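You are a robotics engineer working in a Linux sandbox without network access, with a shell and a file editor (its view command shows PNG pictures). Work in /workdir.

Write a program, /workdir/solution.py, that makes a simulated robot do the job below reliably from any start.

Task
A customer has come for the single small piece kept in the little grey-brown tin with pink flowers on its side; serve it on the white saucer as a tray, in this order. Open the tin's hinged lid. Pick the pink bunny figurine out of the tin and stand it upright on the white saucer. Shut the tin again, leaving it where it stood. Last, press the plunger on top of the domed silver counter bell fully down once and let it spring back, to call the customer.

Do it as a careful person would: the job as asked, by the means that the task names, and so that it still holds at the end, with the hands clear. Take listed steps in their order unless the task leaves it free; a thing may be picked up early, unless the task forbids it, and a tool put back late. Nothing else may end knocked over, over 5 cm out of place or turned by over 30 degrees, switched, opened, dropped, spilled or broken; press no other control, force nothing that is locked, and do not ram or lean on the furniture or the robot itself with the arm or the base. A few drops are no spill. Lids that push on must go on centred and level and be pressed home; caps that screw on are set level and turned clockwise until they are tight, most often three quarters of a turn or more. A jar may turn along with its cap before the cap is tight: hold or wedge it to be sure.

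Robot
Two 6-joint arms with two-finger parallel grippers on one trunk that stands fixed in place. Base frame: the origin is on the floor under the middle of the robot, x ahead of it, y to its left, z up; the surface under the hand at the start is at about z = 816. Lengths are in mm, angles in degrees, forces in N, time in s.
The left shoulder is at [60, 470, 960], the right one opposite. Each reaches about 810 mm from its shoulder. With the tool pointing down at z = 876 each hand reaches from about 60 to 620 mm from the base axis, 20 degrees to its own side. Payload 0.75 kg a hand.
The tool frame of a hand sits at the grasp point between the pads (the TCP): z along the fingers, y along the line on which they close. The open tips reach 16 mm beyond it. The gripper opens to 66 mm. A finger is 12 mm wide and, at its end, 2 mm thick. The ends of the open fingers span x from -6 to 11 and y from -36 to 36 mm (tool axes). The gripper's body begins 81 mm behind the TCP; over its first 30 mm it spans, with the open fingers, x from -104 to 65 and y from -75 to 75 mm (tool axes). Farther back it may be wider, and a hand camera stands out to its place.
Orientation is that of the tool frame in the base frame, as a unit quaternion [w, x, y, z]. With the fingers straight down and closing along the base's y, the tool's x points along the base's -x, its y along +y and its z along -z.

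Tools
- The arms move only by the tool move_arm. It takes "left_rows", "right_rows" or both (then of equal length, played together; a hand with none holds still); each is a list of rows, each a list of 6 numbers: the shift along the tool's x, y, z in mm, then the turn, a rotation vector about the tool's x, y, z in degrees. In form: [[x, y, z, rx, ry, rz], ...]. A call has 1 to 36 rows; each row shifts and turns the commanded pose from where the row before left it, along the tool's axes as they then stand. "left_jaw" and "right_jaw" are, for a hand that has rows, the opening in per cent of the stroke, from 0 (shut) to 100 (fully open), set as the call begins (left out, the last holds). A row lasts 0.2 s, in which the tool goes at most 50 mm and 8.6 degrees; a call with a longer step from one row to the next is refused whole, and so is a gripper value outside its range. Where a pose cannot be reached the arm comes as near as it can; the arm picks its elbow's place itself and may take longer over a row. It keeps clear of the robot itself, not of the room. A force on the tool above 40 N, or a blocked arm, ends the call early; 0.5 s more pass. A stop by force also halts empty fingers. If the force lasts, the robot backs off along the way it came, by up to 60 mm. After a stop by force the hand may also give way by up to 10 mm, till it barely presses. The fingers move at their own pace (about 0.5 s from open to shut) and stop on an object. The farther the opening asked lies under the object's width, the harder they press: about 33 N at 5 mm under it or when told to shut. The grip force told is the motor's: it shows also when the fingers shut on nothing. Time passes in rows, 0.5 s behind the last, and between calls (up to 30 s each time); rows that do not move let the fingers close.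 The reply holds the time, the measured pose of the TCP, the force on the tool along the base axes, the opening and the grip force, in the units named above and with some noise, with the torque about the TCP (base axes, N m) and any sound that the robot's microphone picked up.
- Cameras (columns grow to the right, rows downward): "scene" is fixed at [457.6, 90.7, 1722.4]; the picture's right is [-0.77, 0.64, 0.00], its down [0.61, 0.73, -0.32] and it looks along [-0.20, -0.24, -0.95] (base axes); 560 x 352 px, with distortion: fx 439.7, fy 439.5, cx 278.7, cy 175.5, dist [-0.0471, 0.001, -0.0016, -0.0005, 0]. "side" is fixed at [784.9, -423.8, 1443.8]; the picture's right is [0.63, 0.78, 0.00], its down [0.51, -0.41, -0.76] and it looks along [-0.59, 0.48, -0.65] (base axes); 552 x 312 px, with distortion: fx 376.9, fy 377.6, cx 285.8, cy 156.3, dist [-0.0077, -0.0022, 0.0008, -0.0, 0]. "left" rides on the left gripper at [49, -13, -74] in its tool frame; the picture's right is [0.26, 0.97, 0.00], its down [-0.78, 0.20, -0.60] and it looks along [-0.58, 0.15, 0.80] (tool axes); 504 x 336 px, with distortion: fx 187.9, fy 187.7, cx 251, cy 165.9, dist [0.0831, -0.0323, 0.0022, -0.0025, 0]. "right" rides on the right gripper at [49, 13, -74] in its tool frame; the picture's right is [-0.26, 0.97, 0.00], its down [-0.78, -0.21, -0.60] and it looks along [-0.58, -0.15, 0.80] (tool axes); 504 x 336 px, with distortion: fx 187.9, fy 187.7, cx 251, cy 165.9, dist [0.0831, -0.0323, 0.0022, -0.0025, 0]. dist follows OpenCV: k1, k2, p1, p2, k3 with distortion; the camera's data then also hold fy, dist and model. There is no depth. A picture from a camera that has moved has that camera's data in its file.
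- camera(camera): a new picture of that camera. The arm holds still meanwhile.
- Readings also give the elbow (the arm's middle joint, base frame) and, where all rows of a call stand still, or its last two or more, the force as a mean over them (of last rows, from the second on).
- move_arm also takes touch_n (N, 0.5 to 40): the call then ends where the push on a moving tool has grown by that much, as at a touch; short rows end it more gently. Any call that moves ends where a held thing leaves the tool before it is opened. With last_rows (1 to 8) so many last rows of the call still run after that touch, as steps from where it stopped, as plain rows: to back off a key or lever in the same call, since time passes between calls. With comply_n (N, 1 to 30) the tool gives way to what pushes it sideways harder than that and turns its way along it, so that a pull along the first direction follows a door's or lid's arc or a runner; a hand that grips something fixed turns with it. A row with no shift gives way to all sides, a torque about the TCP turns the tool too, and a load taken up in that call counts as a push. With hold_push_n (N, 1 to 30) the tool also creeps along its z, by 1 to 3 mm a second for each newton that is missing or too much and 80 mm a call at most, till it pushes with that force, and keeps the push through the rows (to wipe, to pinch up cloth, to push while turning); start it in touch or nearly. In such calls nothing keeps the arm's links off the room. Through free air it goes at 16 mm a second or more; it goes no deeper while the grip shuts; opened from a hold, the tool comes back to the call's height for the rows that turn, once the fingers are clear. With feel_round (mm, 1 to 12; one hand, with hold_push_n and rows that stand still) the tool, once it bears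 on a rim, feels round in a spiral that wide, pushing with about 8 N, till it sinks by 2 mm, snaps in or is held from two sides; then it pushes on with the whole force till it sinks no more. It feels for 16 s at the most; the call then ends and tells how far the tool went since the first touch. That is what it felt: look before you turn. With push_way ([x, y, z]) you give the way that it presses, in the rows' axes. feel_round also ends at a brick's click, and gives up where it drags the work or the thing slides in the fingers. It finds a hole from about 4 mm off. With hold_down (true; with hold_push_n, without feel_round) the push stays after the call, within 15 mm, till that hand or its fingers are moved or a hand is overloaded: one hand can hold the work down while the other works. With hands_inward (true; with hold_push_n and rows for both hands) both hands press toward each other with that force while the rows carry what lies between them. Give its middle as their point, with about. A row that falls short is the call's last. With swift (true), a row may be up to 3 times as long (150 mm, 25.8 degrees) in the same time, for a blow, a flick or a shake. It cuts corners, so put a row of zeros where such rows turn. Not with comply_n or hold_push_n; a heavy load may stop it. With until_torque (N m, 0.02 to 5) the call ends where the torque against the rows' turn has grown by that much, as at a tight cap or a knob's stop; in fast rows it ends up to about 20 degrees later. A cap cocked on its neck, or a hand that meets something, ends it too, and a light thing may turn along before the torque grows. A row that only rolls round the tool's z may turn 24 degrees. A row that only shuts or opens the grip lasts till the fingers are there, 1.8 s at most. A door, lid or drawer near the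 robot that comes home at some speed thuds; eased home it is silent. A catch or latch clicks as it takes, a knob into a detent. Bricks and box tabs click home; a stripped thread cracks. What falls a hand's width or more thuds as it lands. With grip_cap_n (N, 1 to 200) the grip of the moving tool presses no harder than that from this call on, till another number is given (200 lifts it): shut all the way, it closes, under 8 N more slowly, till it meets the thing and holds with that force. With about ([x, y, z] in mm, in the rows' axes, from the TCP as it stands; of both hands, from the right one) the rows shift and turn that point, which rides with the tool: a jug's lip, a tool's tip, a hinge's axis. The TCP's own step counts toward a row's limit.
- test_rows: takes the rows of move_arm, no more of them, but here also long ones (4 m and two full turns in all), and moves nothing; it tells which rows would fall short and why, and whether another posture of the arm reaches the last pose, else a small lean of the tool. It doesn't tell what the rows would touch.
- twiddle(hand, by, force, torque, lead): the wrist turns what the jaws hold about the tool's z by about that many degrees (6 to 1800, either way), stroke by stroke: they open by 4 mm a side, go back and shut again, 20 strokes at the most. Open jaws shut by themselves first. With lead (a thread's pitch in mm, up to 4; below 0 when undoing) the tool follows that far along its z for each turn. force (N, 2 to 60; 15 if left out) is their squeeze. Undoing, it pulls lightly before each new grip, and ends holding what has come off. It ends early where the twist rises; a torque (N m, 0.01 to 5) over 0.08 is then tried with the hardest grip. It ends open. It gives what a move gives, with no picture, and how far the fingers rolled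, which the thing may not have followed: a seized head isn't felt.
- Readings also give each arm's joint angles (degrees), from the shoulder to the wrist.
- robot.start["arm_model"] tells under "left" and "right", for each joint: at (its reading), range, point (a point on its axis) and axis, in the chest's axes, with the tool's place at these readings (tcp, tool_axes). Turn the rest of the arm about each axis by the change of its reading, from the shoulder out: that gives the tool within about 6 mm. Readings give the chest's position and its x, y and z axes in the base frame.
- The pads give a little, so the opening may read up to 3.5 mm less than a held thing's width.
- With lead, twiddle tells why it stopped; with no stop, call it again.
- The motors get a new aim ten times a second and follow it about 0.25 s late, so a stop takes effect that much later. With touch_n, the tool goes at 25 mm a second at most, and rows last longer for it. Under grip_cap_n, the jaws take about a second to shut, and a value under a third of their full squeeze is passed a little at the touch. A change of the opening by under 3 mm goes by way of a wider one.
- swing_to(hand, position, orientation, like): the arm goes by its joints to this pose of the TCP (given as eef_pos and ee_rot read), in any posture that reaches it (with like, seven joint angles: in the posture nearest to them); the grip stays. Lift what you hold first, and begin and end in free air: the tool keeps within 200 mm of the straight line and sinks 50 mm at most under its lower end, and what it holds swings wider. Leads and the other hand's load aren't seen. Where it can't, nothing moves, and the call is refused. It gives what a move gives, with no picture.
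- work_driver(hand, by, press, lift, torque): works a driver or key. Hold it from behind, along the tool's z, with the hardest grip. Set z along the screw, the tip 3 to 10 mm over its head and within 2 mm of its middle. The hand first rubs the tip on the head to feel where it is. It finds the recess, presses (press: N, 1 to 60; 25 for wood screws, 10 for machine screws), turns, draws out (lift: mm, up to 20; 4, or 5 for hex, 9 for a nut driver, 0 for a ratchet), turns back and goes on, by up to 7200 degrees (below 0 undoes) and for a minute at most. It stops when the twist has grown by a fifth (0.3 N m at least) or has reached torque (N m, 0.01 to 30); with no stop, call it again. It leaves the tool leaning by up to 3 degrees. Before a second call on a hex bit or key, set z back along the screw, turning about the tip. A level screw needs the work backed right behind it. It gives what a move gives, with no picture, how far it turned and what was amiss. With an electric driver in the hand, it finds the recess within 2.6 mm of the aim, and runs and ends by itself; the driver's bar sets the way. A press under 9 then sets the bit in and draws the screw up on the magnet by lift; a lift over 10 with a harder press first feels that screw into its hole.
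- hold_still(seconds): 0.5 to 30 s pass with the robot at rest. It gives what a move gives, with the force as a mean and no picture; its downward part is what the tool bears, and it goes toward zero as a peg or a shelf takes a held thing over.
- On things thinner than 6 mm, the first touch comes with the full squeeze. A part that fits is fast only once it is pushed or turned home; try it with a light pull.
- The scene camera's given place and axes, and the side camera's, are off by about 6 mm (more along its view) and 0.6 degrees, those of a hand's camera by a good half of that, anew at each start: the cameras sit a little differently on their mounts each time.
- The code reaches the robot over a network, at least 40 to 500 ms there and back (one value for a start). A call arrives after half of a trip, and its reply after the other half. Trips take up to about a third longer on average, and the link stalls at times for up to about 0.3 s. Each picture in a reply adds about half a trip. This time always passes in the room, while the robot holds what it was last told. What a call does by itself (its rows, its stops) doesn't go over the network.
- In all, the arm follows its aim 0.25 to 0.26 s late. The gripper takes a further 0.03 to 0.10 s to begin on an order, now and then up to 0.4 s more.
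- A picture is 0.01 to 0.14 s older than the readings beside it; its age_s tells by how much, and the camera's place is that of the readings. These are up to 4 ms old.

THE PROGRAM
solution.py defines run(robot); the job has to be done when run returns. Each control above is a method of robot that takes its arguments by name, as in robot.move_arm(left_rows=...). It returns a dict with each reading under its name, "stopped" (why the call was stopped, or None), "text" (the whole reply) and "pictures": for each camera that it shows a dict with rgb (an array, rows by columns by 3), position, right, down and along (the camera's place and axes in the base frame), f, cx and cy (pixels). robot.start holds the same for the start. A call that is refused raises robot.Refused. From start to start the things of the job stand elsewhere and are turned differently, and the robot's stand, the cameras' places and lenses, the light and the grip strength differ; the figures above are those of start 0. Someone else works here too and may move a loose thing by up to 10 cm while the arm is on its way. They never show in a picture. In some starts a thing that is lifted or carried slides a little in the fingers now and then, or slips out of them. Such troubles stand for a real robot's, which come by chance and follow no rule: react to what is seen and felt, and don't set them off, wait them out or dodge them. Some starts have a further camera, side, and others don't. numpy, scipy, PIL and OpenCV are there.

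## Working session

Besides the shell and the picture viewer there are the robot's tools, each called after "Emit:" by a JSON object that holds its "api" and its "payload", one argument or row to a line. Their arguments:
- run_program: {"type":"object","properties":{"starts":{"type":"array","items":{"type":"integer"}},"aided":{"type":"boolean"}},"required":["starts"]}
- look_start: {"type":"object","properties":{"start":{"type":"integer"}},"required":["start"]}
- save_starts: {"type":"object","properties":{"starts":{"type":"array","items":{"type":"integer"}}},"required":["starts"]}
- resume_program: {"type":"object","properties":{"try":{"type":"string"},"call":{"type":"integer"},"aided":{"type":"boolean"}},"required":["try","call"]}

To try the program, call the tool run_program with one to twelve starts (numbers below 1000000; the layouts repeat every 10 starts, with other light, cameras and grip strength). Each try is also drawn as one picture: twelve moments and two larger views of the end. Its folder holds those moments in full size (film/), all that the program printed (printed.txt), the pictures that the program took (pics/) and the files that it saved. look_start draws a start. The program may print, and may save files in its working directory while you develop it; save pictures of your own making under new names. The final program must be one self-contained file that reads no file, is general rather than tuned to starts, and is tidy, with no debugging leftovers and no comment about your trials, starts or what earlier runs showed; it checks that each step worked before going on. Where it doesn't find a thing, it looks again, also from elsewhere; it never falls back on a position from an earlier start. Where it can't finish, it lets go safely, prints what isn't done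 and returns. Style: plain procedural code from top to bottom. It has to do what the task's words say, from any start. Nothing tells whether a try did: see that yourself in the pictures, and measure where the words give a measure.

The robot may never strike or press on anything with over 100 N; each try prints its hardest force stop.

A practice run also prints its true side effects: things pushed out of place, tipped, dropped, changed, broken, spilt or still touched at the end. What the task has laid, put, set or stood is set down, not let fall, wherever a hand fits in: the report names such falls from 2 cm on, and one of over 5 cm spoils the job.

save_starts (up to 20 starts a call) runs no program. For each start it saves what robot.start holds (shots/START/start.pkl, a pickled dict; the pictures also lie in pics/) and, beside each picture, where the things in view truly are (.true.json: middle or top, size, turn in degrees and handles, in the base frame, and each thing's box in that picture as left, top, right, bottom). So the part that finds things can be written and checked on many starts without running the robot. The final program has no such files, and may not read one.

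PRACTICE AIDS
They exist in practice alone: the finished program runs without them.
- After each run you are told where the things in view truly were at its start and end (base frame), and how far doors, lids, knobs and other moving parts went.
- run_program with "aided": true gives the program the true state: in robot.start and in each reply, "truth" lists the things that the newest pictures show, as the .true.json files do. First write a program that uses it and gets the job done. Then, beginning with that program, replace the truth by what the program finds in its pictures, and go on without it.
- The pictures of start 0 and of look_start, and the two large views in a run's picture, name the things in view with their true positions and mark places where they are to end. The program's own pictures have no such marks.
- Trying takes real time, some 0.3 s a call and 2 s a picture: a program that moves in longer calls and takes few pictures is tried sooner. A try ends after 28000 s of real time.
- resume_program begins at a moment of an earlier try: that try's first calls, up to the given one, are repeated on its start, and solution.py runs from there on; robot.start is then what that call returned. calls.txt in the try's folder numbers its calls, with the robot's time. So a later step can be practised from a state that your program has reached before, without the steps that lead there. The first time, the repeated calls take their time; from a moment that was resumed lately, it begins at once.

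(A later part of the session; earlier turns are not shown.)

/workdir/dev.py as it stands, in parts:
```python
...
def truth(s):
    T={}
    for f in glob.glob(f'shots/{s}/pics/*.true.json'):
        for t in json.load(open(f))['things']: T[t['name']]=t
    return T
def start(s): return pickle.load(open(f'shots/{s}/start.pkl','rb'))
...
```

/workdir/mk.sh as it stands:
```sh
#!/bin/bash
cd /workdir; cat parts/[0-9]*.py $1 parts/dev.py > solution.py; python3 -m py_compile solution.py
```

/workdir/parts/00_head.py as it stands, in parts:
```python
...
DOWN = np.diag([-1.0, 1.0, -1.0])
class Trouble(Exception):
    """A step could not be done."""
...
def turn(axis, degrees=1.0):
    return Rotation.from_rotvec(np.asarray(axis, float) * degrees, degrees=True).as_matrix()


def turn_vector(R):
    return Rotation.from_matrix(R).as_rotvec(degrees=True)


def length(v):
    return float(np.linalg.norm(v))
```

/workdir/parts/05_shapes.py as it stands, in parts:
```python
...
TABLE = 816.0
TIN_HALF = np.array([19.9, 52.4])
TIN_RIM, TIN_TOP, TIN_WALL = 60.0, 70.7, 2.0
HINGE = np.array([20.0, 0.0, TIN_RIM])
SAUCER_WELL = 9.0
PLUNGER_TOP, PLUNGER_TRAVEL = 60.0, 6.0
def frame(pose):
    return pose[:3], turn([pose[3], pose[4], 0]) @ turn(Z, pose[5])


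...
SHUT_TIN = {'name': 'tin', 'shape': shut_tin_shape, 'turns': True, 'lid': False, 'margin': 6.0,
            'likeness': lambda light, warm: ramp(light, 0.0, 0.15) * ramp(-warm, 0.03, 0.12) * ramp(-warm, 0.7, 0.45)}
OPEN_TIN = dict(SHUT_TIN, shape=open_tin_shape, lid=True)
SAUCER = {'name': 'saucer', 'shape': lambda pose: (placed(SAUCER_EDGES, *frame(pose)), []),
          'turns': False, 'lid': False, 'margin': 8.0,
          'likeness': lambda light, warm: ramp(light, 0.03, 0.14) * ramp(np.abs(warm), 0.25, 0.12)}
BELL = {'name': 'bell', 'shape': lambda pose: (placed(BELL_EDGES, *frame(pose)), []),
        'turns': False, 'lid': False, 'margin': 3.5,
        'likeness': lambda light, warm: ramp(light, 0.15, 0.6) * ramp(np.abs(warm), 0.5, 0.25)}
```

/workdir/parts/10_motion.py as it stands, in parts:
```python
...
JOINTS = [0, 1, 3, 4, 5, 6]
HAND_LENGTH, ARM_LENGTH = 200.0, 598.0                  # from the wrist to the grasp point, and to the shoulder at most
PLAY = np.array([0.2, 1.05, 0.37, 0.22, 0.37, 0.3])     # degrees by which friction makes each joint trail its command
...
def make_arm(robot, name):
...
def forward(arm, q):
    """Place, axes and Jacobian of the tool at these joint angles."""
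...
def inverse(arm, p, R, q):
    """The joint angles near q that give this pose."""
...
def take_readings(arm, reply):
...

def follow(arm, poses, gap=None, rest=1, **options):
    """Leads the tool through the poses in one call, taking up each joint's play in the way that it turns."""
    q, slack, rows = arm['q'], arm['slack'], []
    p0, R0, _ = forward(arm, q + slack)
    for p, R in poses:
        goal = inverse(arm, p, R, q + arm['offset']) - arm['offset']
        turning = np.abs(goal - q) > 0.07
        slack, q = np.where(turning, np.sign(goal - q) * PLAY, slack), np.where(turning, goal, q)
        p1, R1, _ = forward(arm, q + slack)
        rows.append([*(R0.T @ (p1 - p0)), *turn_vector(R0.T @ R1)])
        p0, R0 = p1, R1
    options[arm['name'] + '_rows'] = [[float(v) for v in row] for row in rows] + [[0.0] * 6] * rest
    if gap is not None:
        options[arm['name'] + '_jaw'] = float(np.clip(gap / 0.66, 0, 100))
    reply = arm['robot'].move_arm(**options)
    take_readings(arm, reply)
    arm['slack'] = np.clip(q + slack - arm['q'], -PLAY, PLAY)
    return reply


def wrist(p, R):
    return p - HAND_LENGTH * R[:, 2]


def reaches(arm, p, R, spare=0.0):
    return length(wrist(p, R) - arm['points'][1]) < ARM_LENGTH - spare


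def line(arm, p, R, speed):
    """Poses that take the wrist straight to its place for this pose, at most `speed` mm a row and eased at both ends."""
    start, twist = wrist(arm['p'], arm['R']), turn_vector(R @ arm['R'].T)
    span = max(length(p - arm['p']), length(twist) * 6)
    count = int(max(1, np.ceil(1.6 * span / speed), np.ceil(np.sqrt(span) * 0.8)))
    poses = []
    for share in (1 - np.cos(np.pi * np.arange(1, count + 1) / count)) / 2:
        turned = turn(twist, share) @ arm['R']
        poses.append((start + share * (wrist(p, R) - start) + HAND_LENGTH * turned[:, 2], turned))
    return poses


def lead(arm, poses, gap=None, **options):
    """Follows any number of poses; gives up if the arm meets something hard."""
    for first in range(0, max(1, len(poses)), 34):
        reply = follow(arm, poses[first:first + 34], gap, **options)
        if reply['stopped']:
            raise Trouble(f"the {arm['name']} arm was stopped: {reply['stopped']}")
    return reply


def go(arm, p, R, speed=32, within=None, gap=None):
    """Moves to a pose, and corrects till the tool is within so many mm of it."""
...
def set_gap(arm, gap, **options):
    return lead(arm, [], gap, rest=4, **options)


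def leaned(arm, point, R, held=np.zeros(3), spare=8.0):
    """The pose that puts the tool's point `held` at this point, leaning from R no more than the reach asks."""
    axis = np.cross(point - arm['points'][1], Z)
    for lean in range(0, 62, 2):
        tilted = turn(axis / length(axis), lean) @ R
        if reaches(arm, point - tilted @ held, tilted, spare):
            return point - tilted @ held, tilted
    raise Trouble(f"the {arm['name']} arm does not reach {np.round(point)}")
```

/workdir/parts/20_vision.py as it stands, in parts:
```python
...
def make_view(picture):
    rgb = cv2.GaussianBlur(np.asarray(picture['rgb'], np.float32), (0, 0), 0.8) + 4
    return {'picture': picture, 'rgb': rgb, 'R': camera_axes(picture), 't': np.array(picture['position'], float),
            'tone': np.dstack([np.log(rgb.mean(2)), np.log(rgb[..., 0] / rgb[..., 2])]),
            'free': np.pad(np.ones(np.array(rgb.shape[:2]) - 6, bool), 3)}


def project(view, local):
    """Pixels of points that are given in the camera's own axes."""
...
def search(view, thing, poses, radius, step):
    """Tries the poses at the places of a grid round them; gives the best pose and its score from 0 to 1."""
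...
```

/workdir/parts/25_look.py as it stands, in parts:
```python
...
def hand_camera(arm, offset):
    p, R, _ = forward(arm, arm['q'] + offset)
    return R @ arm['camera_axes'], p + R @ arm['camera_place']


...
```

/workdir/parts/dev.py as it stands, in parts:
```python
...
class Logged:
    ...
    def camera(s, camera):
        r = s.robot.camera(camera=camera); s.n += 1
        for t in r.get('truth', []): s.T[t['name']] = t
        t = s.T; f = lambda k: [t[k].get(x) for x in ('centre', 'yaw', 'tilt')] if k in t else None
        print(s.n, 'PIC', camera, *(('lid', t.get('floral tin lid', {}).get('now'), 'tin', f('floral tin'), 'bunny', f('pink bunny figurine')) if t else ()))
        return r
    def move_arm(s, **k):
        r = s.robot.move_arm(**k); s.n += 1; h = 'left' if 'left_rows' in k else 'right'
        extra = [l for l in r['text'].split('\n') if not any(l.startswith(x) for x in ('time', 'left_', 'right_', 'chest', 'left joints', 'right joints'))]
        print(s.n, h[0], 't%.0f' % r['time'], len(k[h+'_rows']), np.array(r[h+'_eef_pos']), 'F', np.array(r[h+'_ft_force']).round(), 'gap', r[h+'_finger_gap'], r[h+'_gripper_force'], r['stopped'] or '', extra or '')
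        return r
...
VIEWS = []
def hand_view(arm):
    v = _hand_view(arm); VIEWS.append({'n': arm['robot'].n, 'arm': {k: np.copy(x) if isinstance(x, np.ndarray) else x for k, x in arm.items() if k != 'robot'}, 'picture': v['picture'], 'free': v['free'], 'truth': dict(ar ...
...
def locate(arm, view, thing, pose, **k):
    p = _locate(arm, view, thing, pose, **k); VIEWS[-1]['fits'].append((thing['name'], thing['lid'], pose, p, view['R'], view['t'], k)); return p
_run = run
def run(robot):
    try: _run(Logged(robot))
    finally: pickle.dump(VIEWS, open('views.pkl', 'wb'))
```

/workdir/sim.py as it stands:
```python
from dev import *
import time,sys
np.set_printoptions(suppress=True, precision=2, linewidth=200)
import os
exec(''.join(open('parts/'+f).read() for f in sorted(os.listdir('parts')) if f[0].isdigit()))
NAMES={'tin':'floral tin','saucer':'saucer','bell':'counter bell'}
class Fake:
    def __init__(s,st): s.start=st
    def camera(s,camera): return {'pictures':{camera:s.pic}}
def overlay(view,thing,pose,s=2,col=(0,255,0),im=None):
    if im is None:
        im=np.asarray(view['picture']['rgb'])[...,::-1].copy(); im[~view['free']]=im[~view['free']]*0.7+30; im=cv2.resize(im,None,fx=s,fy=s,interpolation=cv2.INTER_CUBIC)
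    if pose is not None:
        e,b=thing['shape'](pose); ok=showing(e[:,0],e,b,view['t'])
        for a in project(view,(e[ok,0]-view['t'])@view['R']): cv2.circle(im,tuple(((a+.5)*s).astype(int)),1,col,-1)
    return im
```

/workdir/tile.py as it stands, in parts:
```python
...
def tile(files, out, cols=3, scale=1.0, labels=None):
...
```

View /workdir/start0/pics/000_scene.png

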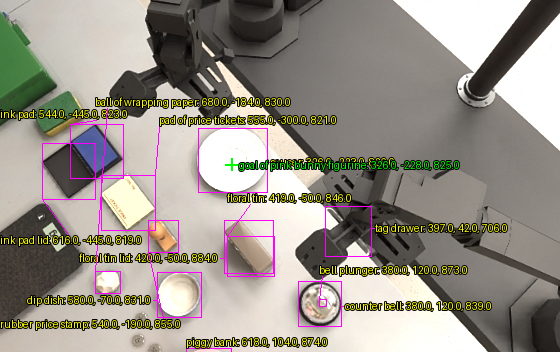

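```bash
cd /workdir && cat dev.py tile.py | head -80; ls runs/009*; cat runs/009*/printed.txt | cut -c1-200; python3 -c "
import pickle
s=pickle.load(open('shots/0/start.pkl','rb'))
print(s['arm_model']['left']['range'], s['arm_model']['right']['range'])
print(s['arm_model']['right'])
"
```

```text
import numpy as np, cv2, json, pickle, glob
from scipy.spatial.transform import Rotation as Rot
from tile import tile
def loadpic(path):
    d=json.load(open(path[:-4]+'.json'))
    for k in ('position','right','down','along','dist'): d[k]=np.array(d[k],float)
    d['rgb']=cv2.imread(path)[...,::-1].copy()
    return d
def camR(c):
    R=np.column_stack([c['right'],c['down'],c['along']])
    u,_,v=np.linalg.svd(R); return u@v
def proj(c,P,R=None,t=None):
    R=camR(c) if R is None else R; t=c['position'] if t is None else t
    Q=(np.asarray(P,float)-t)@R
    x=Q[...,0]/Q[...,2]; y=Q[...,1]/Q[...,2]
    k1,k2,p1,p2,k3=c['dist']; r2=x*x+y*y
    g=1+r2*(k1+r2*(k2+r2*k3))
    xd=x*g+2*p1*x*y+p2*(r2+2*x*x); yd=y*g+p1*(r2+2*y*y)+2*p2*x*y
    return np.stack([c['f']*xd+c['cx'],c['fy']*yd+c['cy']],-1)
def q2R(q): return Rot.from_quat([q[1],q[2],q[3],q[0]]).as_matrix()
def boxedges(lo,hi):
    E=[]
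    for ax in range(3):
        o=[a for a in range(3) if a!=ax]
        for s in (0,1):
            for t in (0,1):
                a=np.array(lo,float); 
                a[o[0]]=(lo,hi)[s][o[0]]; a[o[1]]=(lo,hi)[t][o[1]]
                b=a.copy(); b[ax]=hi[ax]; E.append(np.linspace(a,b,12))
    return E
def draw(im,pts,col,s=1):
    cv2.polylines(im,[np.round(((pts+0.5)*s-0.5)*16).astype(np.int32)],False,col,1,cv2.LINE_AA,4)
def truth(s):
    T={}
    for f in glob.glob(f'shots/{s}/pics/*.true.json'):
        for t in json.load(open(f))['things']: T[t['name']]=t
    return T
def start(s): return pickle.load(open(f'shots/{s}/start.pkl','rb'))
def front(c,P):
    Q=(np.asarray(P,float)-c['position'])@camR(c)
    return (Q[...,2]>0)&(np.hypot(Q[...,0],Q[...,1])<1.7*Q[...,2])
def draw3(im,c,P,col,s=1):
    P=np.asarray(P,float); ok=front(c,P)
    if ok.sum()>1: draw(im,proj(c,P[ok]),col,s)
def runpics(run,s):
    st,log=pickle.load(open(f'runs/{run}_start{s}/log.pkl','rb'))
    T={t['name']:t for t in st['truth']}; out=[]
    for e in log:
        if e[0]=='pic':
            for t in e[3].get('truth',[]): T[t['name']]=t
            out.append(dict(cam=e[1],note=e[2],pic=e[3]['pictures'][e[1]],read=e[4],truth=dict(T),start=st,s=s))
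    return out
import sys, cv2, numpy as np, glob, os
def tile(files, out, cols=3, scale=1.0, labels=None):
    ims=[]
    for i,f in enumerate(files):
        im=cv2.imread(f) if isinstance(f,str) else f
        if scale!=1: im=cv2.resize(im,None,fx=scale,fy=scale,interpolation=cv2.INTER_CUBIC if scale>1 else cv2.INTER_AREA)
        im=im.copy()
        lab=labels[i] if labels else (os.path.basename(f)[:-4] if isinstance(f,str) else str(i))
        cv2.putText(im,lab,(5,16),0,0.5,(0,0,255),1)
        ims.append(im)
    H=max(i.shape[0] for i in ims); W=max(i.shape[1] for i in ims)
    rows=(len(ims)+cols-1)//cols
    M=np.zeros((rows*H,cols*W,3),np.uint8)
    for k,im in enumerate(ims):
        M[k//cols*H:k//cols*H+im.shape[0],k%cols*W:k%cols*W+im.shape[1]]=im
    cv2.imwrite(out,M)
if __name__=='__main__':
    tile(sys.argv[4:],sys.argv[1],int(sys.argv[2]),float(sys.argv[3]))
calls.txt
film
film.png
pics
printed.txt
solution.py
views.pkl
1 l t5 22 [ 268.4  481.7 1055.6] F [ 9. -1.  7.] gap 66.2 0.1  
2 r t9 14 [ 269.5 -481.1 1056.1] F [9. 0. 6.] gap 65.8 0.1  
3 PIC scene lid -0.0 tin None bunny None
[412.  -55.6 816.    0.    0.    4.    0. ] [ 324.  -235.2  816.     0.     0.     0.     0. ] [372.3 114.4 816.    0.    0.    0.    0. ]
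4 r t23 24 [364.6 -59.4 963.6] F [ -8. -15.  -4.] gap 65.8 0.0  
5 PIC right lid -0.0 tin [[419.0, -50.0, 846.0], -90.0, 0] bunny None
   seen tin [420.8 -50.7 816.   -0.   -0.   -0.8   0. ] support 1.00 offset [-0.4 -0.3 -0.1  1.2 -0.   0.2]
6 r t30 28 [415.6 -96.5 968.7] F [-9. -5.  0.] gap 65.8 0.1  
7 PIC right lid -0.0 tin [[419.0, -50.0, 846.0], -90.0, 0] bunny None
   seen tin [421.3 -44.2 816.3  -0.2  -0.   -0.3   0. ] support 0.94 offset [-0.4 -0.2 -0.   1.1 -0.3  0. ]
8 r t33 7 [418.9 -77.2 913.7] F [ 1. -0.  6.] gap 65.8 0.1  
9 PIC right lid -0.0 tin [[419.0, -50.0, 846.0], -90.0, 0] bunny None
   seen tin [422.4 -46.  816.3   0.2   0.1   0.4   0. ] support 0.93 offset [-0.3 -0.3  0.3  1.  -0.9 -1. ]
10 r t36 6 [417.5 -75.4 888.2] F [0. 0. 6.] gap 65.8 0.0  
11 r t38 4 [419.3 -73.3 889.5] F [ 9.  5. -6.] gap 65.8 0.1  
12 r t39 4 [418.1 -73.2 895.3] F [ 8.  6. -6.] gap 65.8 0.1  
13 PIC right lid -0.0 tin [[419.0, -50.0, 846.0], -90.0, 0] bunny None
   seen tin [421.7 -46.9 816.2   0.2   0.    0.6   0. ] support 0.91 offset [-0.3 -0.3  0.4  0.9 -1.  -1. ]
14 r t42 3 [418.1 -74.5 895.9] F [ 9.  8. -5.] gap 65.8 0.0  
15 r t43 3 [420.  -72.8 898.2] F [-6. -6.  3.] gap 65.8 0.0  
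16 r t44 3 [418.9 -72.3 896.6] F [-9. -6.  2.] gap 65.8 0.0  
17 r t48 4 [418.8 -71.7 896.8] F [-6. -6.  3.] gap 39.7 9.7  
pinch gap 39.7
18 r t51 9 [424.6 -74.2 900. ] F [-14.  -8.   2.] gap 39.7 9.6  
19 PIC right lid 12.1 tin [[421.0, -52.0, 846.0], -90.0, 1] bunny [[421.0, -52.0, 848.0], -91.0, 1]
20 r t55 16 [440.7 -76.  903.5] F [-21. -10.   1.] gap 39.7 9.5  
21 PIC right lid 42.8 tin [[422.0, -53.0, 846.0], -90.0, 0] bunny [[422.0, -53.0, 848.0], -91.0, 0]
22 r t58 4 [440.8 -76.1 903.2] F [7. 4. 1.] gap 57.7 0.1  
23 r t60 7 [463.9 -85.5 926.7] F [-25. -11.  -1.] gap 57.7 0.0  
24 r t67 30 [357.7 -48.9 973.7] F [ 2.  2. -7.] gap 65.6 0.1  
25 PIC right lid 39.5 tin [[422.0, -53.0, 846.0], -90.0, 0] bunny [[422.0, -53.0, 847.0], -91.0, 0]
   seen tin [422.1 -51.9 815.8  -0.1  -0.5   0.8  41.4] support 0.87 offset [-0.3 -0.7  1.   1.2 -1.4 -1. ]
26 r t71 8 [366.4 -48.9 922.3] F [1. 2. 6.] gap 46.5 0.0  
27 PIC right lid 39.5 tin [[422.0, -53.0, 846.0], -90.0, 0] bunny [[422.0, -53.0, 847.0], -91.0, 0]
   seen tin [422.3 -52.1 815.5  -0.1  -0.2   0.8  40.9] support 0.95 offset [-0.3 -0.8  1.   1.2 -1.4 -0.9]
28 r t74 8 [397.6 -51.1 904. ] F [ -7. -13.   2.] gap 46.5 0.0  
29 r t76 3 [397.7 -51.2 904.5] F [ 0.  0. -9.] gap 46.5 0.1  
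30 r t78 3 [398.6 -51.8 909.6] F [ 1.  3. -8.] gap 46.5 0.1  
31 r t84 25 [438.4 -51.  919.5] F [ -9. -13.   2.] gap 46.5 0.1  
32 r t86 6 [408.9 -51.6 928.5] F [ 7. 12. -5.] gap 46.5 0.1  
33 r t89 11 [391.8 -52.6 975.8] F [-11. -16.  -5.] gap 66.2 0.0  
34 PIC right lid 97.5 tin [[422.0, -53.0, 846.0], -90.0, 0] bunny [[423.0, -53.0, 847.0], -91.0, 0]
   seen tin [422.7 -51.6 815.8   0.1  -0.3   0.6 101.4] support 0.90 offset [-0.3 -0.8  1.   1.2 -1.3 -0.9]
35 r t92 8 [423.7 -50.5 909.8] F [2. 4. 5.] gap 54.4 0.1  
36 PIC right lid 97.5 tin [[422.0, -53.0, 846.0], -90.0, 0] bunny [[423.0, -53.0, 847.0], -91.0, 0]
   seen tin [421.9 -52.8 816.2   0.1  -0.3   0.7 104.8] support 0.97 offset [-0.3 -0.7  1.   1.3 -1.1 -1. ]
37 r t95 5 [421.8 -52.9 896.4] F [4. 4. 5.] gap 54.4 0.1  
38 PIC right lid 97.5 tin [[422.0, -53.0, 846.0], -90.0, 0] bunny [[423.0, -53.0, 847.0], -91.0, 0]
   seen tin [421.  -53.4 816.1   0.1  -0.4   0.6 104.3] support 0.96 offset [-0.3 -0.7  1.1  1.4 -1.  -1. ]
39 r t99 9 [422.4 -51.6 872.1] F [2. 3. 6.] gap 54.4 0.1  
40 PIC right lid 97.6 tin [[422.0, -53.0, 846.0], -90.0, 0] bunny [[422.0, -53.0, 847.0], -91.0, 0]
41 r t102 4 [422.1 -51.6 871.1] F [5. 6. 8.] gap 31.8 17.5  
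42 PIC right lid 98.7 tin [[421.0, -53.0, 846.0], -90.0, 0] bunny [[421.0, -52.0, 847.0], -91.0, 0]
43 r t105 7 [419.4 -53.8 882.2] F [-1. -1. -8.] gap 31.8 18.2  
44 PIC right lid 98.8 tin [[419.0, -53.0, 846.0], -90.0, 0] bunny [[418.0, -54.0, 859.0], -91.0, 1]
45 r t108 11 [420.1 -52.7 910.3] F [ 5.  5. -7.] gap 31.8 17.9  
46 PIC right lid 98.8 tin [[419.0, -53.0, 846.0], -90.0, 0] bunny [[419.0, -53.0, 886.0], -91.0, 1]
47 r t112 12 [420.5 -53.3 942.8] F [-1. -0. -8.] gap 31.8 17.8  
48 PIC right lid 98.8 tin [[419.0, -53.0, 846.0], -90.0, 0] bunny [[419.0, -54.0, 919.0], -91.0, 1]
49 r t118 23 [ 324.4 -233.2  945.5] F [ 7. 12. -1.] gap 31.8 18.1  
50 PIC right lid 98.8 tin [[419.0, -53.0, 846.0], -90.0, 0] bunny [[323.0, -233.0, 921.0], -91.0, 1]
   seen saucer [ 325.1 -227.3  815.6   -0.     0.     0.     0. ] support 0.89 offset [-0.4 -0.5  0.6  1.4 -0.9 -1. ]
51 r t122 13 [ 324.1 -226.6  889.5] F [2. 0. 6.] gap 31.8 18.0  
52 r t124 3 [ 324.1 -227.3  887.2] F [-5. -6.  0.] gap 31.8 17.8  
53 PIC right lid 98.8 tin [[419.0, -53.0, 846.0], -90.0, 0] bunny [[322.0, -228.0, 863.0], -91.0, 1]
54 r t127 7 [ 325.2 -227.4  874.8] F [-1.  0.  5.] gap 31.8 17.9  
55 PIC right lid 98.8 tin [[419.0, -53.0, 846.0], -90.0, 0] bunny [[323.0, -228.0, 851.0], -91.0, 1]
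56 r t130 4 [ 325.1 -227.6  874.6] F [ 1. -0. -2.] gap 55.0 0.1  
57 PIC right lid 98.8 tin [[419.0, -53.0, 846.0], -90.0, 0] bunny [[323.0, -229.0, 850.0], -91.0, 0]
58 r t133 10 [ 324.6 -227.2  919.2] F [  0.   0. -10.] gap 55.0 0.0  
59 PIC right lid 98.8 tin [[419.0, -53.0, 846.0], -90.0, 0] bunny [[323.0, -229.0, 850.0], -91.0, 0]
60 r t136 5 [ 308.5 -227.5  931.8] F [ 9. 10. -4.] gap 65.7 0.1  
61 PIC right lid 98.8 tin [[419.0, -53.0, 846.0], -90.0, 0] bunny [[323.0, -229.0, 850.0], -91.0, 0]
   seen saucer [ 325.7 -226.7  815.9   -0.1    0.1    0.     0. ] support 1.00 offset [-0.4 -0.5  0.5  1.4 -0.9 -1. ]
62 r t140 12 [ 280.7 -223.6  906.6] F [3. 0. 6.] gap 65.7 0.1  
63 PIC right lid 98.8 tin [[419.0, -53.0, 846.0], -90.0, 0] bunny [[323.0, -229.0, 850.0], -91.0, 0]
   seen saucer [ 326.9 -228.4  816.    -0.3    0.2    0.     0. ] support 0.89 offset [-0.3 -0.5  0.4  1.3 -0.8 -0.6]
64 r t144 20 [ 308.4 -239.1  907.8] F [ 7. 10. -8.] gap 65.7 0.0  ['right hand out of reach, approached as far as the arm can: row 13 (row 13: joint 4, 6 at its end (1 is at the shoulder); short by 4.
65 PIC right lid 98.8 tin [[419.0, -53.0, 846.0], -90.0, 0] bunny [[323.0, -229.0, 850.0], -91.0, 0]
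   seen saucer [ 327.6 -228.2  816.2   -0.1   -0.    -0.     0. ] support 0.88 offset [-0.3 -0.5  0.5  1.3 -0.8 -0.6]
66 r t146 19 [ 308.1 -236.8  909. ] F [ 0. -1. -8.] gap 65.7 0.2  ['right hand out of reach, approached as far as the arm can: row 4 (row 4: joint 4, 6 at its end (1 is at the shoulder); short by 2.0 
67 PIC right lid 98.8 tin [[419.0, -53.0, 846.0], -90.0, 0] bunny [[323.0, -229.0, 850.0], -91.0, 0]
   seen saucer [ 327.3 -228.3  816.2   -0.1    0.    -0.     0. ] support 0.87 offset [-0.3 -0.5  0.5  1.3 -0.8 -0.5]
68 r t150 9 [ 305.8 -242.5 1010.9] F [  2.   2. -10.] gap 65.7 0.1  
69 r t152 21 [ 309.  -271.1 1018.9] F [ 4.  2. -8.] gap 65.7 0.1  ['right hand out of reach, approached as far as the arm can: row 5 (row 5: joint 4, 6 at its end (1 is at the shoulder); short by 11.0
70 PIC scene lid 98.8 tin [[419.0, -53.0, 846.0], -90.0, 0] bunny [[323.0, -229.0, 850.0], -91.0, 0]
[[-175.0, 175.0], [-104.0, 70.0], [0.0, 0.0], [2.0, 178.0], [-175.0, 175.0], [-105.0, 126.0], [-175.0, 175.0]] [[-175.0, 175.0], [-104.0, 70.0], [0.0, 0.0], [2.0, 178.0], [-175.0, 175.0], [-105.0, 126.0], [-175.0, 175.0]]
{'at': [38.87, 0.78, 0.0, 81.51, -0.01, 98.36, 38.73], 'range': [[-175.0, 175.0], [-104.0, 70.0], [0.0, 0.0], [2.0, 178.0], [-175.0, 175.0], [-105.0, 126.0], [-175.0, 175.0]], 'point': [[60.0, -470.0, -48.1], [60.0, -470.0, 0.0], [60.0, -470.0, 0.0], [109.6, -430.1, 299.2], [263.9, -305.7, 326.0], [341.0, -243.5, 339.4], [340.1, -244.3, 234.7]], 'axis': [[0.0, 0.0, 1.0], [-0.6275, 0.7786, 0.0], [0.0, 0.0, 0.0], [-0.6275, 0.7786, 0.0], [0.7716, 0.6218, 0.1342], [-0.6275, 0.7786, -0.0002], [-0.0088, -0.0073, -0.9999]], 'slides': [False, False, False, False, False, False, False], 'tcp': [339.3, -245.0, 139.7], 'tool_axes': [[-1.0, -0.0015, 0.008], [-0.0016, 1.0, -0.0073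], [-0.008, -0.0073, -0.9999]]}
```

```bash
cd /workdir && cat > z5.py <<'EOF'
from sim import *
d=glob.glob('runs/009*')[0]; V=pickle.load(open(d+'/views.pkl','rb'))
ims=[];L=[]
for v in V:
    if v['n'] in (34,36,38,42,48,53,59,61,63,65):
        a=v['arm']; R,t=hand_camera(a,a['offset']); c=np.array(v['truth']['pink bunny figurine']['centre'])
        px=project(v,(c-t)@R); h=int(40*188/length(c-t))+4
        im=np.asarray(v['picture']['rgb'])[...,::-1]
        im=cv2.getRectSubPix(im,(2*h,2*h),tuple(map(float,px)))
        ims.append(cv2.resize(im,(300,300),interpolation=cv2.INTER_CUBIC)); L.append(str(v['n']))
tile(ims,'viz/a.png',5,1,L)
print(V[-1]['truth']['pink bunny figurine'])
EOF
python3 z5.py
```

```text
{'name': 'pink bunny figurine', 'centre': [323.0, -229.0, 850.0], 'size': [35.0, 32.0, 55.0], 'yaw': -91.0, 'tilt': 0, 'foot_top_z': [822.0, 877.0]}
```

View /workdir/viz/a.png

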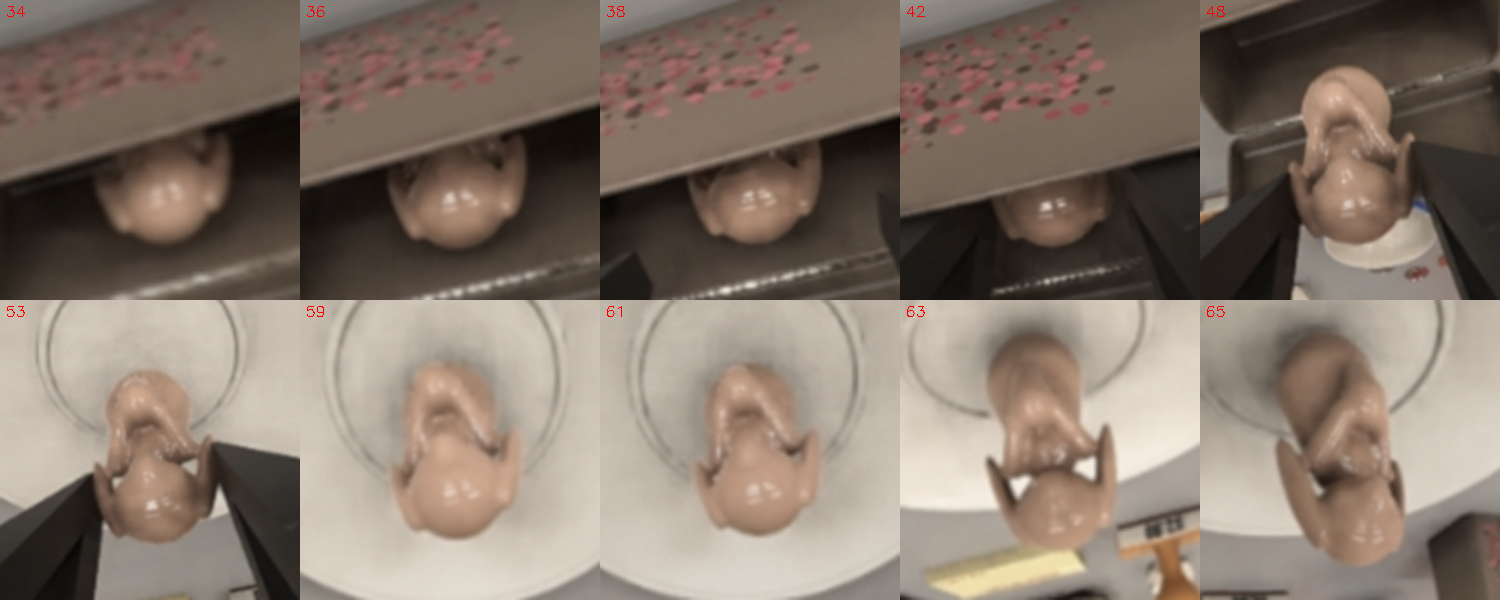

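```bash
cd /workdir && python3 - <<'EOF'
import re
p='parts/05_shapes.py'; s=open(p).read(); s=s.replace('SAUCER_WELL = 9.0','SAUCER_WELL = 6.0'); open(p,'w').write(s)
p='parts/10_motion.py'; s=open(p).read()
a=s.index('def follow('); b=s.index('def line(')
s=s[:a]+'''def follow(arm, poses, gap=None, rest=1, **options):
    """Leads the tool through the poses in one call, taking up each joint's play in the way that it turns."""
    q, slack, rows = arm['q'], arm['slack'], []
    p0, R0, _ = forward(arm, q + slack)
    turned_at = q
    for p, R in poses:
        goal = inverse(arm, p, R, q + arm['offset']) - arm['offset']
        if not within_limits(arm, goal, 0):
            raise Trouble(f"the {arm['name']} arm has no good posture for {np.round(p)}")
        turning = np.abs(goal - q) > 0.07
        turned_at = np.where(turning & ((goal - q) * slack < 0), q, turned_at)
        slack, q = np.where(turning, np.sign(goal - q) * PLAY, slack), np.where(turning, goal, q)
        p1, R1, _ = forward(arm, q + slack)
        rows.append([*(R0.T @ (p1 - p0)), *turn_vector(R0.T @ R1)])
        p0, R0 = p1, R1
    options[arm['name'] + '_rows'] = [[float(v) for v in row] for row in rows] + [[0.0] * 6] * rest
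    if gap is not None:
        options[arm['name'] + '_jaw'] = float(np.clip(gap / 0.66, 0, 100))
    reply = arm['robot'].move_arm(**options)
    take_readings(arm, reply)
    arm['goal'] = q  # DEV
    dragged = (np.abs(slack) == PLAY) & ((arm['q'] - turned_at) * np.sign(slack) > 0.3)
    arm['slack'] = np.where(dragged, slack, np.clip(q + slack - arm['q'], -PLAY, PLAY))
    return reply


def wrist(p, R):
    return p - HAND_LENGTH * R[:, 2]


def within_limits(arm, q, spare):
    """Whether the joints are clear of their ends, and the wrist is bent enough to turn every way."""
    return bool(np.all((q > arm['range'][:, 0] + spare) & (q < arm['range'][:, 1] - spare))) and q[4] > 8 + 3 * spare


def reaches(arm, p, R):
    if length(wrist(p, R) - arm['points'][1]) > ARM_LENGTH:
        return False
    q, start = arm['at'], (arm['tcp'], arm['tool'])
    try:
        for share in (0.25, 0.5, 0.75, 1):
            q = inverse(arm, *between(start, (p, R), share), q)
    except Trouble:
        return False
    return within_limits(arm, q, 5)


def between(start, end, share):
    """A pose on the way that takes the wrist straight from one pose to the other."""
    R = turn(turn_vector(end[1] @ start[1].T), share) @ start[1]
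    return wrist(*start) + share * (wrist(*end) - wrist(*start)) + HAND_LENGTH * R[:, 2], R


def line(arm, p, R, speed):
    """Poses up to this one, at most `speed` mm a row and eased at both ends."""
    span = max(length(p - arm['p']), length(turn_vector(R @ arm['R'].T)) * 6)
    count = int(max(1, np.ceil(1.6 * span / speed), np.ceil(np.sqrt(span) * 0.8)))
    return [between((arm['p'], arm['R']), (p, R), (1 - np.cos(np.pi * (i + 1) / count)) / 2) for i in range(count)]


'''+s[s.index('def lead('):]
s=s.replace('200.0, 598.0 ','200.0, 591.0 ')
s=s.replace('held=np.zeros(3), spare=8.0)','held=np.zeros(3))').replace('tilted @ held, tilted, spare)','tilted @ held, tilted)')
open(p,'w').write(s)
EOF
cat > parts/30_steps.py <<'EOF'


# ---------------------------------------------------------------- getting to the things

TIP_FRONT = np.array([10.0, 0.0, 16.0])     # points of the fingers, midway between them, in the tool's axes
TIP_MIDDLE = np.array([3.0, 0.0, 16.0])
FINGER_BACK = np.array([-4.5, 0.0, 9.0])
SAFE_HEIGHT = TABLE + 150


def pitched(degrees):
    """The fingers closing along y and pointing so far from straight down toward x."""
    return turn(Y, -degrees) @ DOWN


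def on_thing(pose, point, R, held):
    """The tool's pose that has axes R and its point `held` at `point`, both given in the thing's axes."""
    origin, axes = frame(pose)
    return origin + axes @ (point - R @ held), axes @ R


def round_hinge(point, degrees):
    return HINGE + turn(Y, degrees) @ (point - HINGE)


def rise(arm):
    if arm['p'][2] < SAFE_HEIGHT - 20:
        go(arm, *leaned(arm, np.r_[arm['p'][:2], SAFE_HEIGHT], arm['R']), speed=15)


def park(arm):
    place = np.array([270, 480 * arm['side'], TABLE + 240])
    if length(arm['p'] - place) > 40:
        rise(arm)
        go(arm, place, DOWN, gap=66)


def take_turn(world, arm):
    """Gets the other arm out of this one's way."""
    for other in world['arms']:
        if other is not arm:
            park(other)
    return arm


def nearer_arm(world, pose):
    return world['arms'][0 if pose[1] > -20 else 1]


def view_from(arm, pose, height, pitch, distance):
    rise(arm)
    go(arm, *leaned(arm, pose[:3] + height * Z, turn(Z, pose[5]) @ pitched(pitch), np.array([10, 0, distance])), gap=66)


def survey(view, thing):
    turns = range(-90, 90, 15) if thing['turns'] else [0]
    pose, _ = search(view, thing, [np.array([450, 0, TABLE, 0, 0, t, 0.0]) for t in turns], 460, thing['margin'] * 1.2)
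    return search(view, thing, [pose + [0, 0, 0, 0, 0, t, 0] for t in (range(-12, 13, 4) if thing['turns'] else [0])], 10, 2)


def look(world, arm, thing, within=np.inf, **options):
    """Looks at a thing with the hand as it stands, and notes its pose."""
    before = world[thing['name']]
    pose = locate(arm, hand_view(arm), thing, before, **options)
    if pose is None:
        raise Trouble(f"the {thing['name']} is not to be seen")
    world[thing['name']] = pose
    if length(pose[:2] - before[:2]) > within:
        raise Trouble(f"the {thing['name']} has been moved")
    return pose


# ---------------------------------------------------------------- the lid

def pinch_pose(arm, tin, lean, lid=0.0, back=0.0):
    """The fingers on the front and the back of the lid, coming from the end of the tin that is nearer to the arm."""
    R = turn(X, -lean * arm['side']) @ turn(Z, -90 * arm['side']) @ DOWN
    point = np.array([0, 25 * arm['side'], TIN_RIM + 4 + back]) - back * 0.5 * R[:, 2]
    return on_thing(tin, round_hinge(point, lid), turn(Y, lid) @ R, TIP_FRONT)


def plan_pinch(world):
    """The arm, its lean and the angle by which it can lift the lid."""
    for lean in range(40, 63, 2):
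        angle = max(30, 42 - 0.7 * (lean - 40))
        for arm in world['arms']:
            if all(reaches(arm, *pinch_pose(arm, world['tin'], lean, *stage)) for stage in ((0, 55), (angle, 0), (angle, 22))):
                return arm, lean, angle
    raise Trouble('no arm reaches the lid')


def crack_lid(world):
    """Pinches the lid and lifts it far enough for a finger to get under its edge."""
    arm, lean, angle = plan_pinch(world)
    rise(take_turn(world, arm))
    go(arm, *pinch_pose(arm, world['tin'], lean, back=55), gap=66)
    tin = look(world, arm, SHUT_TIN, 25)
    go(arm, *pinch_pose(arm, tin, lean, back=18), speed=12)
    tin = look(world, arm, SHUT_TIN, 10)
    go(arm, *pinch_pose(arm, tin, lean, back=3), speed=6)
    tin = look(world, arm, SHUT_TIN, 10)
    go(arm, *pinch_pose(arm, tin, lean), speed=6, within=1.5)
    set_gap(arm, 0, grip_cap_n=12)
    if not 36 < arm['gap'] < 44:
        raise Trouble('the fingers missed the lid')
    lead(arm, [pinch_pose(arm, tin, lean, a) for a in np.linspace(0, 12, 9)[1:]])
    hand_view(arm)  # DEV
    lead(arm, [pinch_pose(arm, tin, lean, a) for a in np.linspace(12, angle, 16)[1:]])
    hand_view(arm)  # DEV
    set_gap(arm, 58)
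    go(arm, *pinch_pose(arm, tin, lean, angle, 22), speed=10)
    world['tin'] = np.r_[tin[:6], angle - 2]
    return arm


def push_pose(tin, lid, clear=0.0):
    edge = round_hinge(np.array([-TIN_HALF[0], 0, TIN_RIM]), lid)
    return on_thing(tin, edge + clear * np.array([-0.85, 0, 0.3]), pitched(45), FINGER_BACK)


def push_lid_open(world, arm):
    go(arm, *push_pose(world['tin'], world['tin'][6], 45), gap=46)
    tin = look(world, arm, OPEN_TIN, 15, lids=(0, 15, 30, 45))
    go(arm, *push_pose(tin, tin[6] - 2, 10), speed=8, within=2.5)
    lead(arm, [push_pose(tin, a) for a in np.linspace(tin[6] - 2, 96, 24)])
    go(arm, *push_pose(tin, 96, 35), speed=10)
    world['tin'] = np.r_[tin[:6], 96]


def open_tin(world):
    arm = take_turn(world, plan_pinch(world)[0])
    view_from(arm, world['tin'], 35, 25, 130)
    look(world, arm, SHUT_TIN)
    arm = crack_lid(world)
    view_from(arm, world['tin'], 45, 35, 130)
    look(world, arm, OPEN_TIN, lids=(0, 15, 30, 45))
    push_lid_open(world, arm)
    view_from(arm, world['tin'], 45, 20, 120)
    look(world, arm, OPEN_TIN, lids=(70, 85, 100))


def shut_tin(world):
    arm = take_turn(world, nearer_arm(world, world['tin']))
    view_from(arm, world['tin'], 45, 20, 120)
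    tin = look(world, arm, OPEN_TIN, lids=(70, 85, 100))
    above = np.array([52, 0, 125])
    R = frame(tin)[1].T @ leaned(arm, tin[:3] + frame(tin)[1] @ above, frame(tin)[1] @ pitched(20), TIP_FRONT)[1]
    go(arm, *on_thing(tin, above, R, TIP_FRONT), gap=0)
    tin = look(world, arm, OPEN_TIN, 15, lids=(70, 85, 100))
    pad = np.array([-10, 0, TIN_TOP])
    go(arm, *on_thing(tin, round_hinge(pad, 100) + 17 * X, R, TIP_FRONT), speed=8, within=3)
    hand_view(arm)  # DEV
    for a, b in ((115, 85), (85, 60), (60, 30), (30, -3)):
        lead(arm, [on_thing(tin, round_hinge(pad, angle), R, TIP_FRONT) for angle in np.linspace(a, b, 9)[1:]])
        hand_view(arm)  # DEV
    go(arm, *on_thing(tin, pad + 30 * Z, R, TIP_FRONT), speed=8)
    world['tin'] = np.r_[tin[:6], 0]
    view_from(arm, world['tin'], 35, 45, 110)
    look(world, arm, OPEN_TIN, lids=(0, 15, 30, 45))


# ---------------------------------------------------------------- the bunny

def grasp_pose(tin, R, up=0.0):
    return on_thing(tin, np.array([2, 0, 40 + up]), R, TIP_MIDDLE)


def plan_grasp(world):
    for arm in world['arms'][::-1]:
        for pitch, roll in ((20, 0), (24, 0), (27, 0), (27, 4), (27, 8), (28, 11)):
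            R = turn(X, -roll * arm['side']) @ pitched(pitch)
            if reaches(arm, *grasp_pose(world['tin'], R, 66)):
                return arm, R
    raise Trouble('no arm reaches into the tin')


def serve_bunny(world):
    arm, R = plan_grasp(world)
    print('grasp', arm['name'], R[:, 2])  # DEV
    take_turn(world, arm)
    view_from(arm, world['tin'], 45, 20, 120)
    tin = look(world, arm, OPEN_TIN, lids=(70, 85, 100))
    go(arm, *grasp_pose(tin, R, 45), gap=52)
    tin = look(world, arm, OPEN_TIN, 15, lids=(70, 85, 100))
    go(arm, *grasp_pose(tin, R, 27), speed=6, within=1.5)
    tin = look(world, arm, OPEN_TIN, 5, lids=(70, 85, 100))
    go(arm, *grasp_pose(tin, R), speed=5, within=2)
    hand_view(arm)  # DEV
    set_gap(arm, 0, grip_cap_n=20)
    hand_view(arm)  # DEV
    for up in (20, 66):
        go(arm, *grasp_pose(tin, R, up), speed=5)
        hand_view(arm)  # DEV
    R = arm['R']
    if arm['name'] == 'left':
        spot = np.array([tin[0] - 120, -10, TABLE])
        go(arm, spot + 106 * Z - R @ TIP_MIDDLE, R, speed=15)
        hand_view(arm)  # DEV
        go(arm, spot + 46 * Z - R @ TIP_MIDDLE, R, speed=8, within=1.5)
        go(arm, spot + 35 * Z - R @ TIP_MIDDLE, R, speed=3)
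        hand_view(arm)  # DEV
        set_gap(arm, 55)
        go(arm, spot + 80 * Z - R @ TIP_MIDDLE, R, speed=8)
        hand_view(arm)  # DEV
        return
    p = np.r_[world['saucer'][:2], TABLE + SAUCER_WELL + 36] - R @ TIP_MIDDLE
    go(arm, p + 60 * Z, R, speed=15)
    saucer = look(world, arm, SAUCER)
    p = saucer[:3] + (SAUCER_WELL + 36) * Z - R @ TIP_MIDDLE
    go(arm, p + 10 * Z, R, speed=8, within=1.5)
    hand_view(arm)  # DEV
    go(arm, p - 1 * Z, R, speed=3)
    hand_view(arm)  # DEV
    set_gap(arm, 55)
    go(arm, p + 45 * Z, R, speed=8)
    hand_view(arm)  # DEV


# ---------------------------------------------------------------- the bell

def ring_bell(world):
    arm = take_turn(world, nearer_arm(world, world['bell']))
    view_from(arm, world['bell'], 30, 15, 130)
    bell = look(world, arm, BELL)
    R = leaned(arm, bell[:3] + (PLUNGER_TOP + 45) * Z, DOWN, TIP_MIDDLE)[1]
    for up in (40, 12):
        go(arm, bell[:3] + (PLUNGER_TOP + up) * Z - R @ TIP_MIDDLE, R, gap=0, speed=15, within=2)
        bell = look(world, arm, BELL, 15)
    top = bell[:3] + PLUNGER_TOP * Z - R @ TIP_MIDDLE
    go(arm, top + 6 * Z, R, speed=4, within=1.5)
    hand_view(arm)  # DEV
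    for down in (0, 4, 8, 12, 16):
        lead(arm, [(arm['p'] - 2 * Z, R), (arm['p'] - 4 * Z, R)])
        print('pressed', (top - arm['p']).round(1))  # DEV
        hand_view(arm)  # DEV
    go(arm, top + 30 * Z, R, speed=10)
    hand_view(arm)  # DEV
EOF
cat > parts/t2.py <<'EOF'


def run(robot):
    world = {'robot': robot, 'arms': [make_arm(robot, 'left'), make_arm(robot, 'right')]}
    for arm in world['arms']:
        park(arm)
    view = make_view(robot.camera(camera='scene')['pictures']['scene'])
    for thing in (SHUT_TIN, SAUCER, BELL):
        world[thing['name']] = survey(view, thing)[0]
    for step in (open_tin, serve_bunny, shut_tin, ring_bell):
        print('==', step.__name__)
        step(world)
    for arm in world['arms']:
        park(arm)
    robot.camera(camera='scene')
EOF
python3 - <<'EOF'
p='/workdir/parts/dev.py'; s=open(p).read()
s=s.replace("'bunny', f('pink bunny figurine'))","'bunny', f('pink bunny figurine'), 'plunger', t.get('bell plunger', {}).get('now'))")
s=s.replace("_run = run","""_follow = follow
JOINTLOG = []
def follow(arm, poses, gap=None, rest=1, **k):
    q0, s0 = arm['q'].copy(), arm['slack'].copy(); r = _follow(arm, poses, gap, rest, **k)
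    JOINTLOG.append((arm['robot'].n, arm['name'], len(poses), q0, s0, arm['goal'], arm['q'].copy(), arm['slack'].copy(), (arm['p'] - poses[-1][0]) if len(poses) else None))
    if len(poses): print('      miss', arm['p'] - poses[-1][0], 'joints', (arm['q'] - arm['goal']), 'moved', arm['q'] - q0)
    return r
_run = run""").replace("finally: pickle.dump(VIEWS, open('views.pkl', 'wb'))","finally: pickle.dump(VIEWS, open('views.pkl', 'wb')); pickle.dump(JOINTLOG, open('joints.pkl', 'wb'))")
open(p,'w').write(s)
EOF
cat > tp1.py <<'EOF'
from sim import *
for s in range(10):
    st=start(s); T=truth(s); rb=Fake(st); w={'arms':[make_arm(rb,'left'),make_arm(rb,'right')]}
    w['tin']=np.r_[T['floral tin']['centre'][:2],816,0,0,0,0]
    t=time.time(); a,l,g=plan_pinch(w); b,R=plan_grasp(w)
    print(s,w['tin'][:2],a['name'],l,g,b['name'],np.degrees(np.arcsin(R[:2,2])),'%.2f'%(time.time()-t))
EOF
python3 tp1.py; ./mk.sh parts/t2.py
```

```text
0 [419. -50.] right 40 42.0 right [20.  0.] 0.04
1 [469.  50.] left 46 37.8 left [20.  0.] 0.12
2 [419. -50.] right 40 42.0 right [20.  0.] 0.05
3 [419.   0.] left 42 40.6 right [20.  0.] 0.11
4 [419. -50.] right 40 42.0 right [20.  0.] 0.07
5 [469.   0.] left 50 35.0 right [27.  0.] 0.15
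6 [419.  50.] left 40 42.0 right [27.    7.12] 0.04
7 [519.  50.] left 56 30.8 left [24.  0.] 0.18
8 [419.   0.] left 42 40.6 right [20.  0.] 0.12
9 [469.   0.] left 50 35.0 right [27.  0.] 0.23
```

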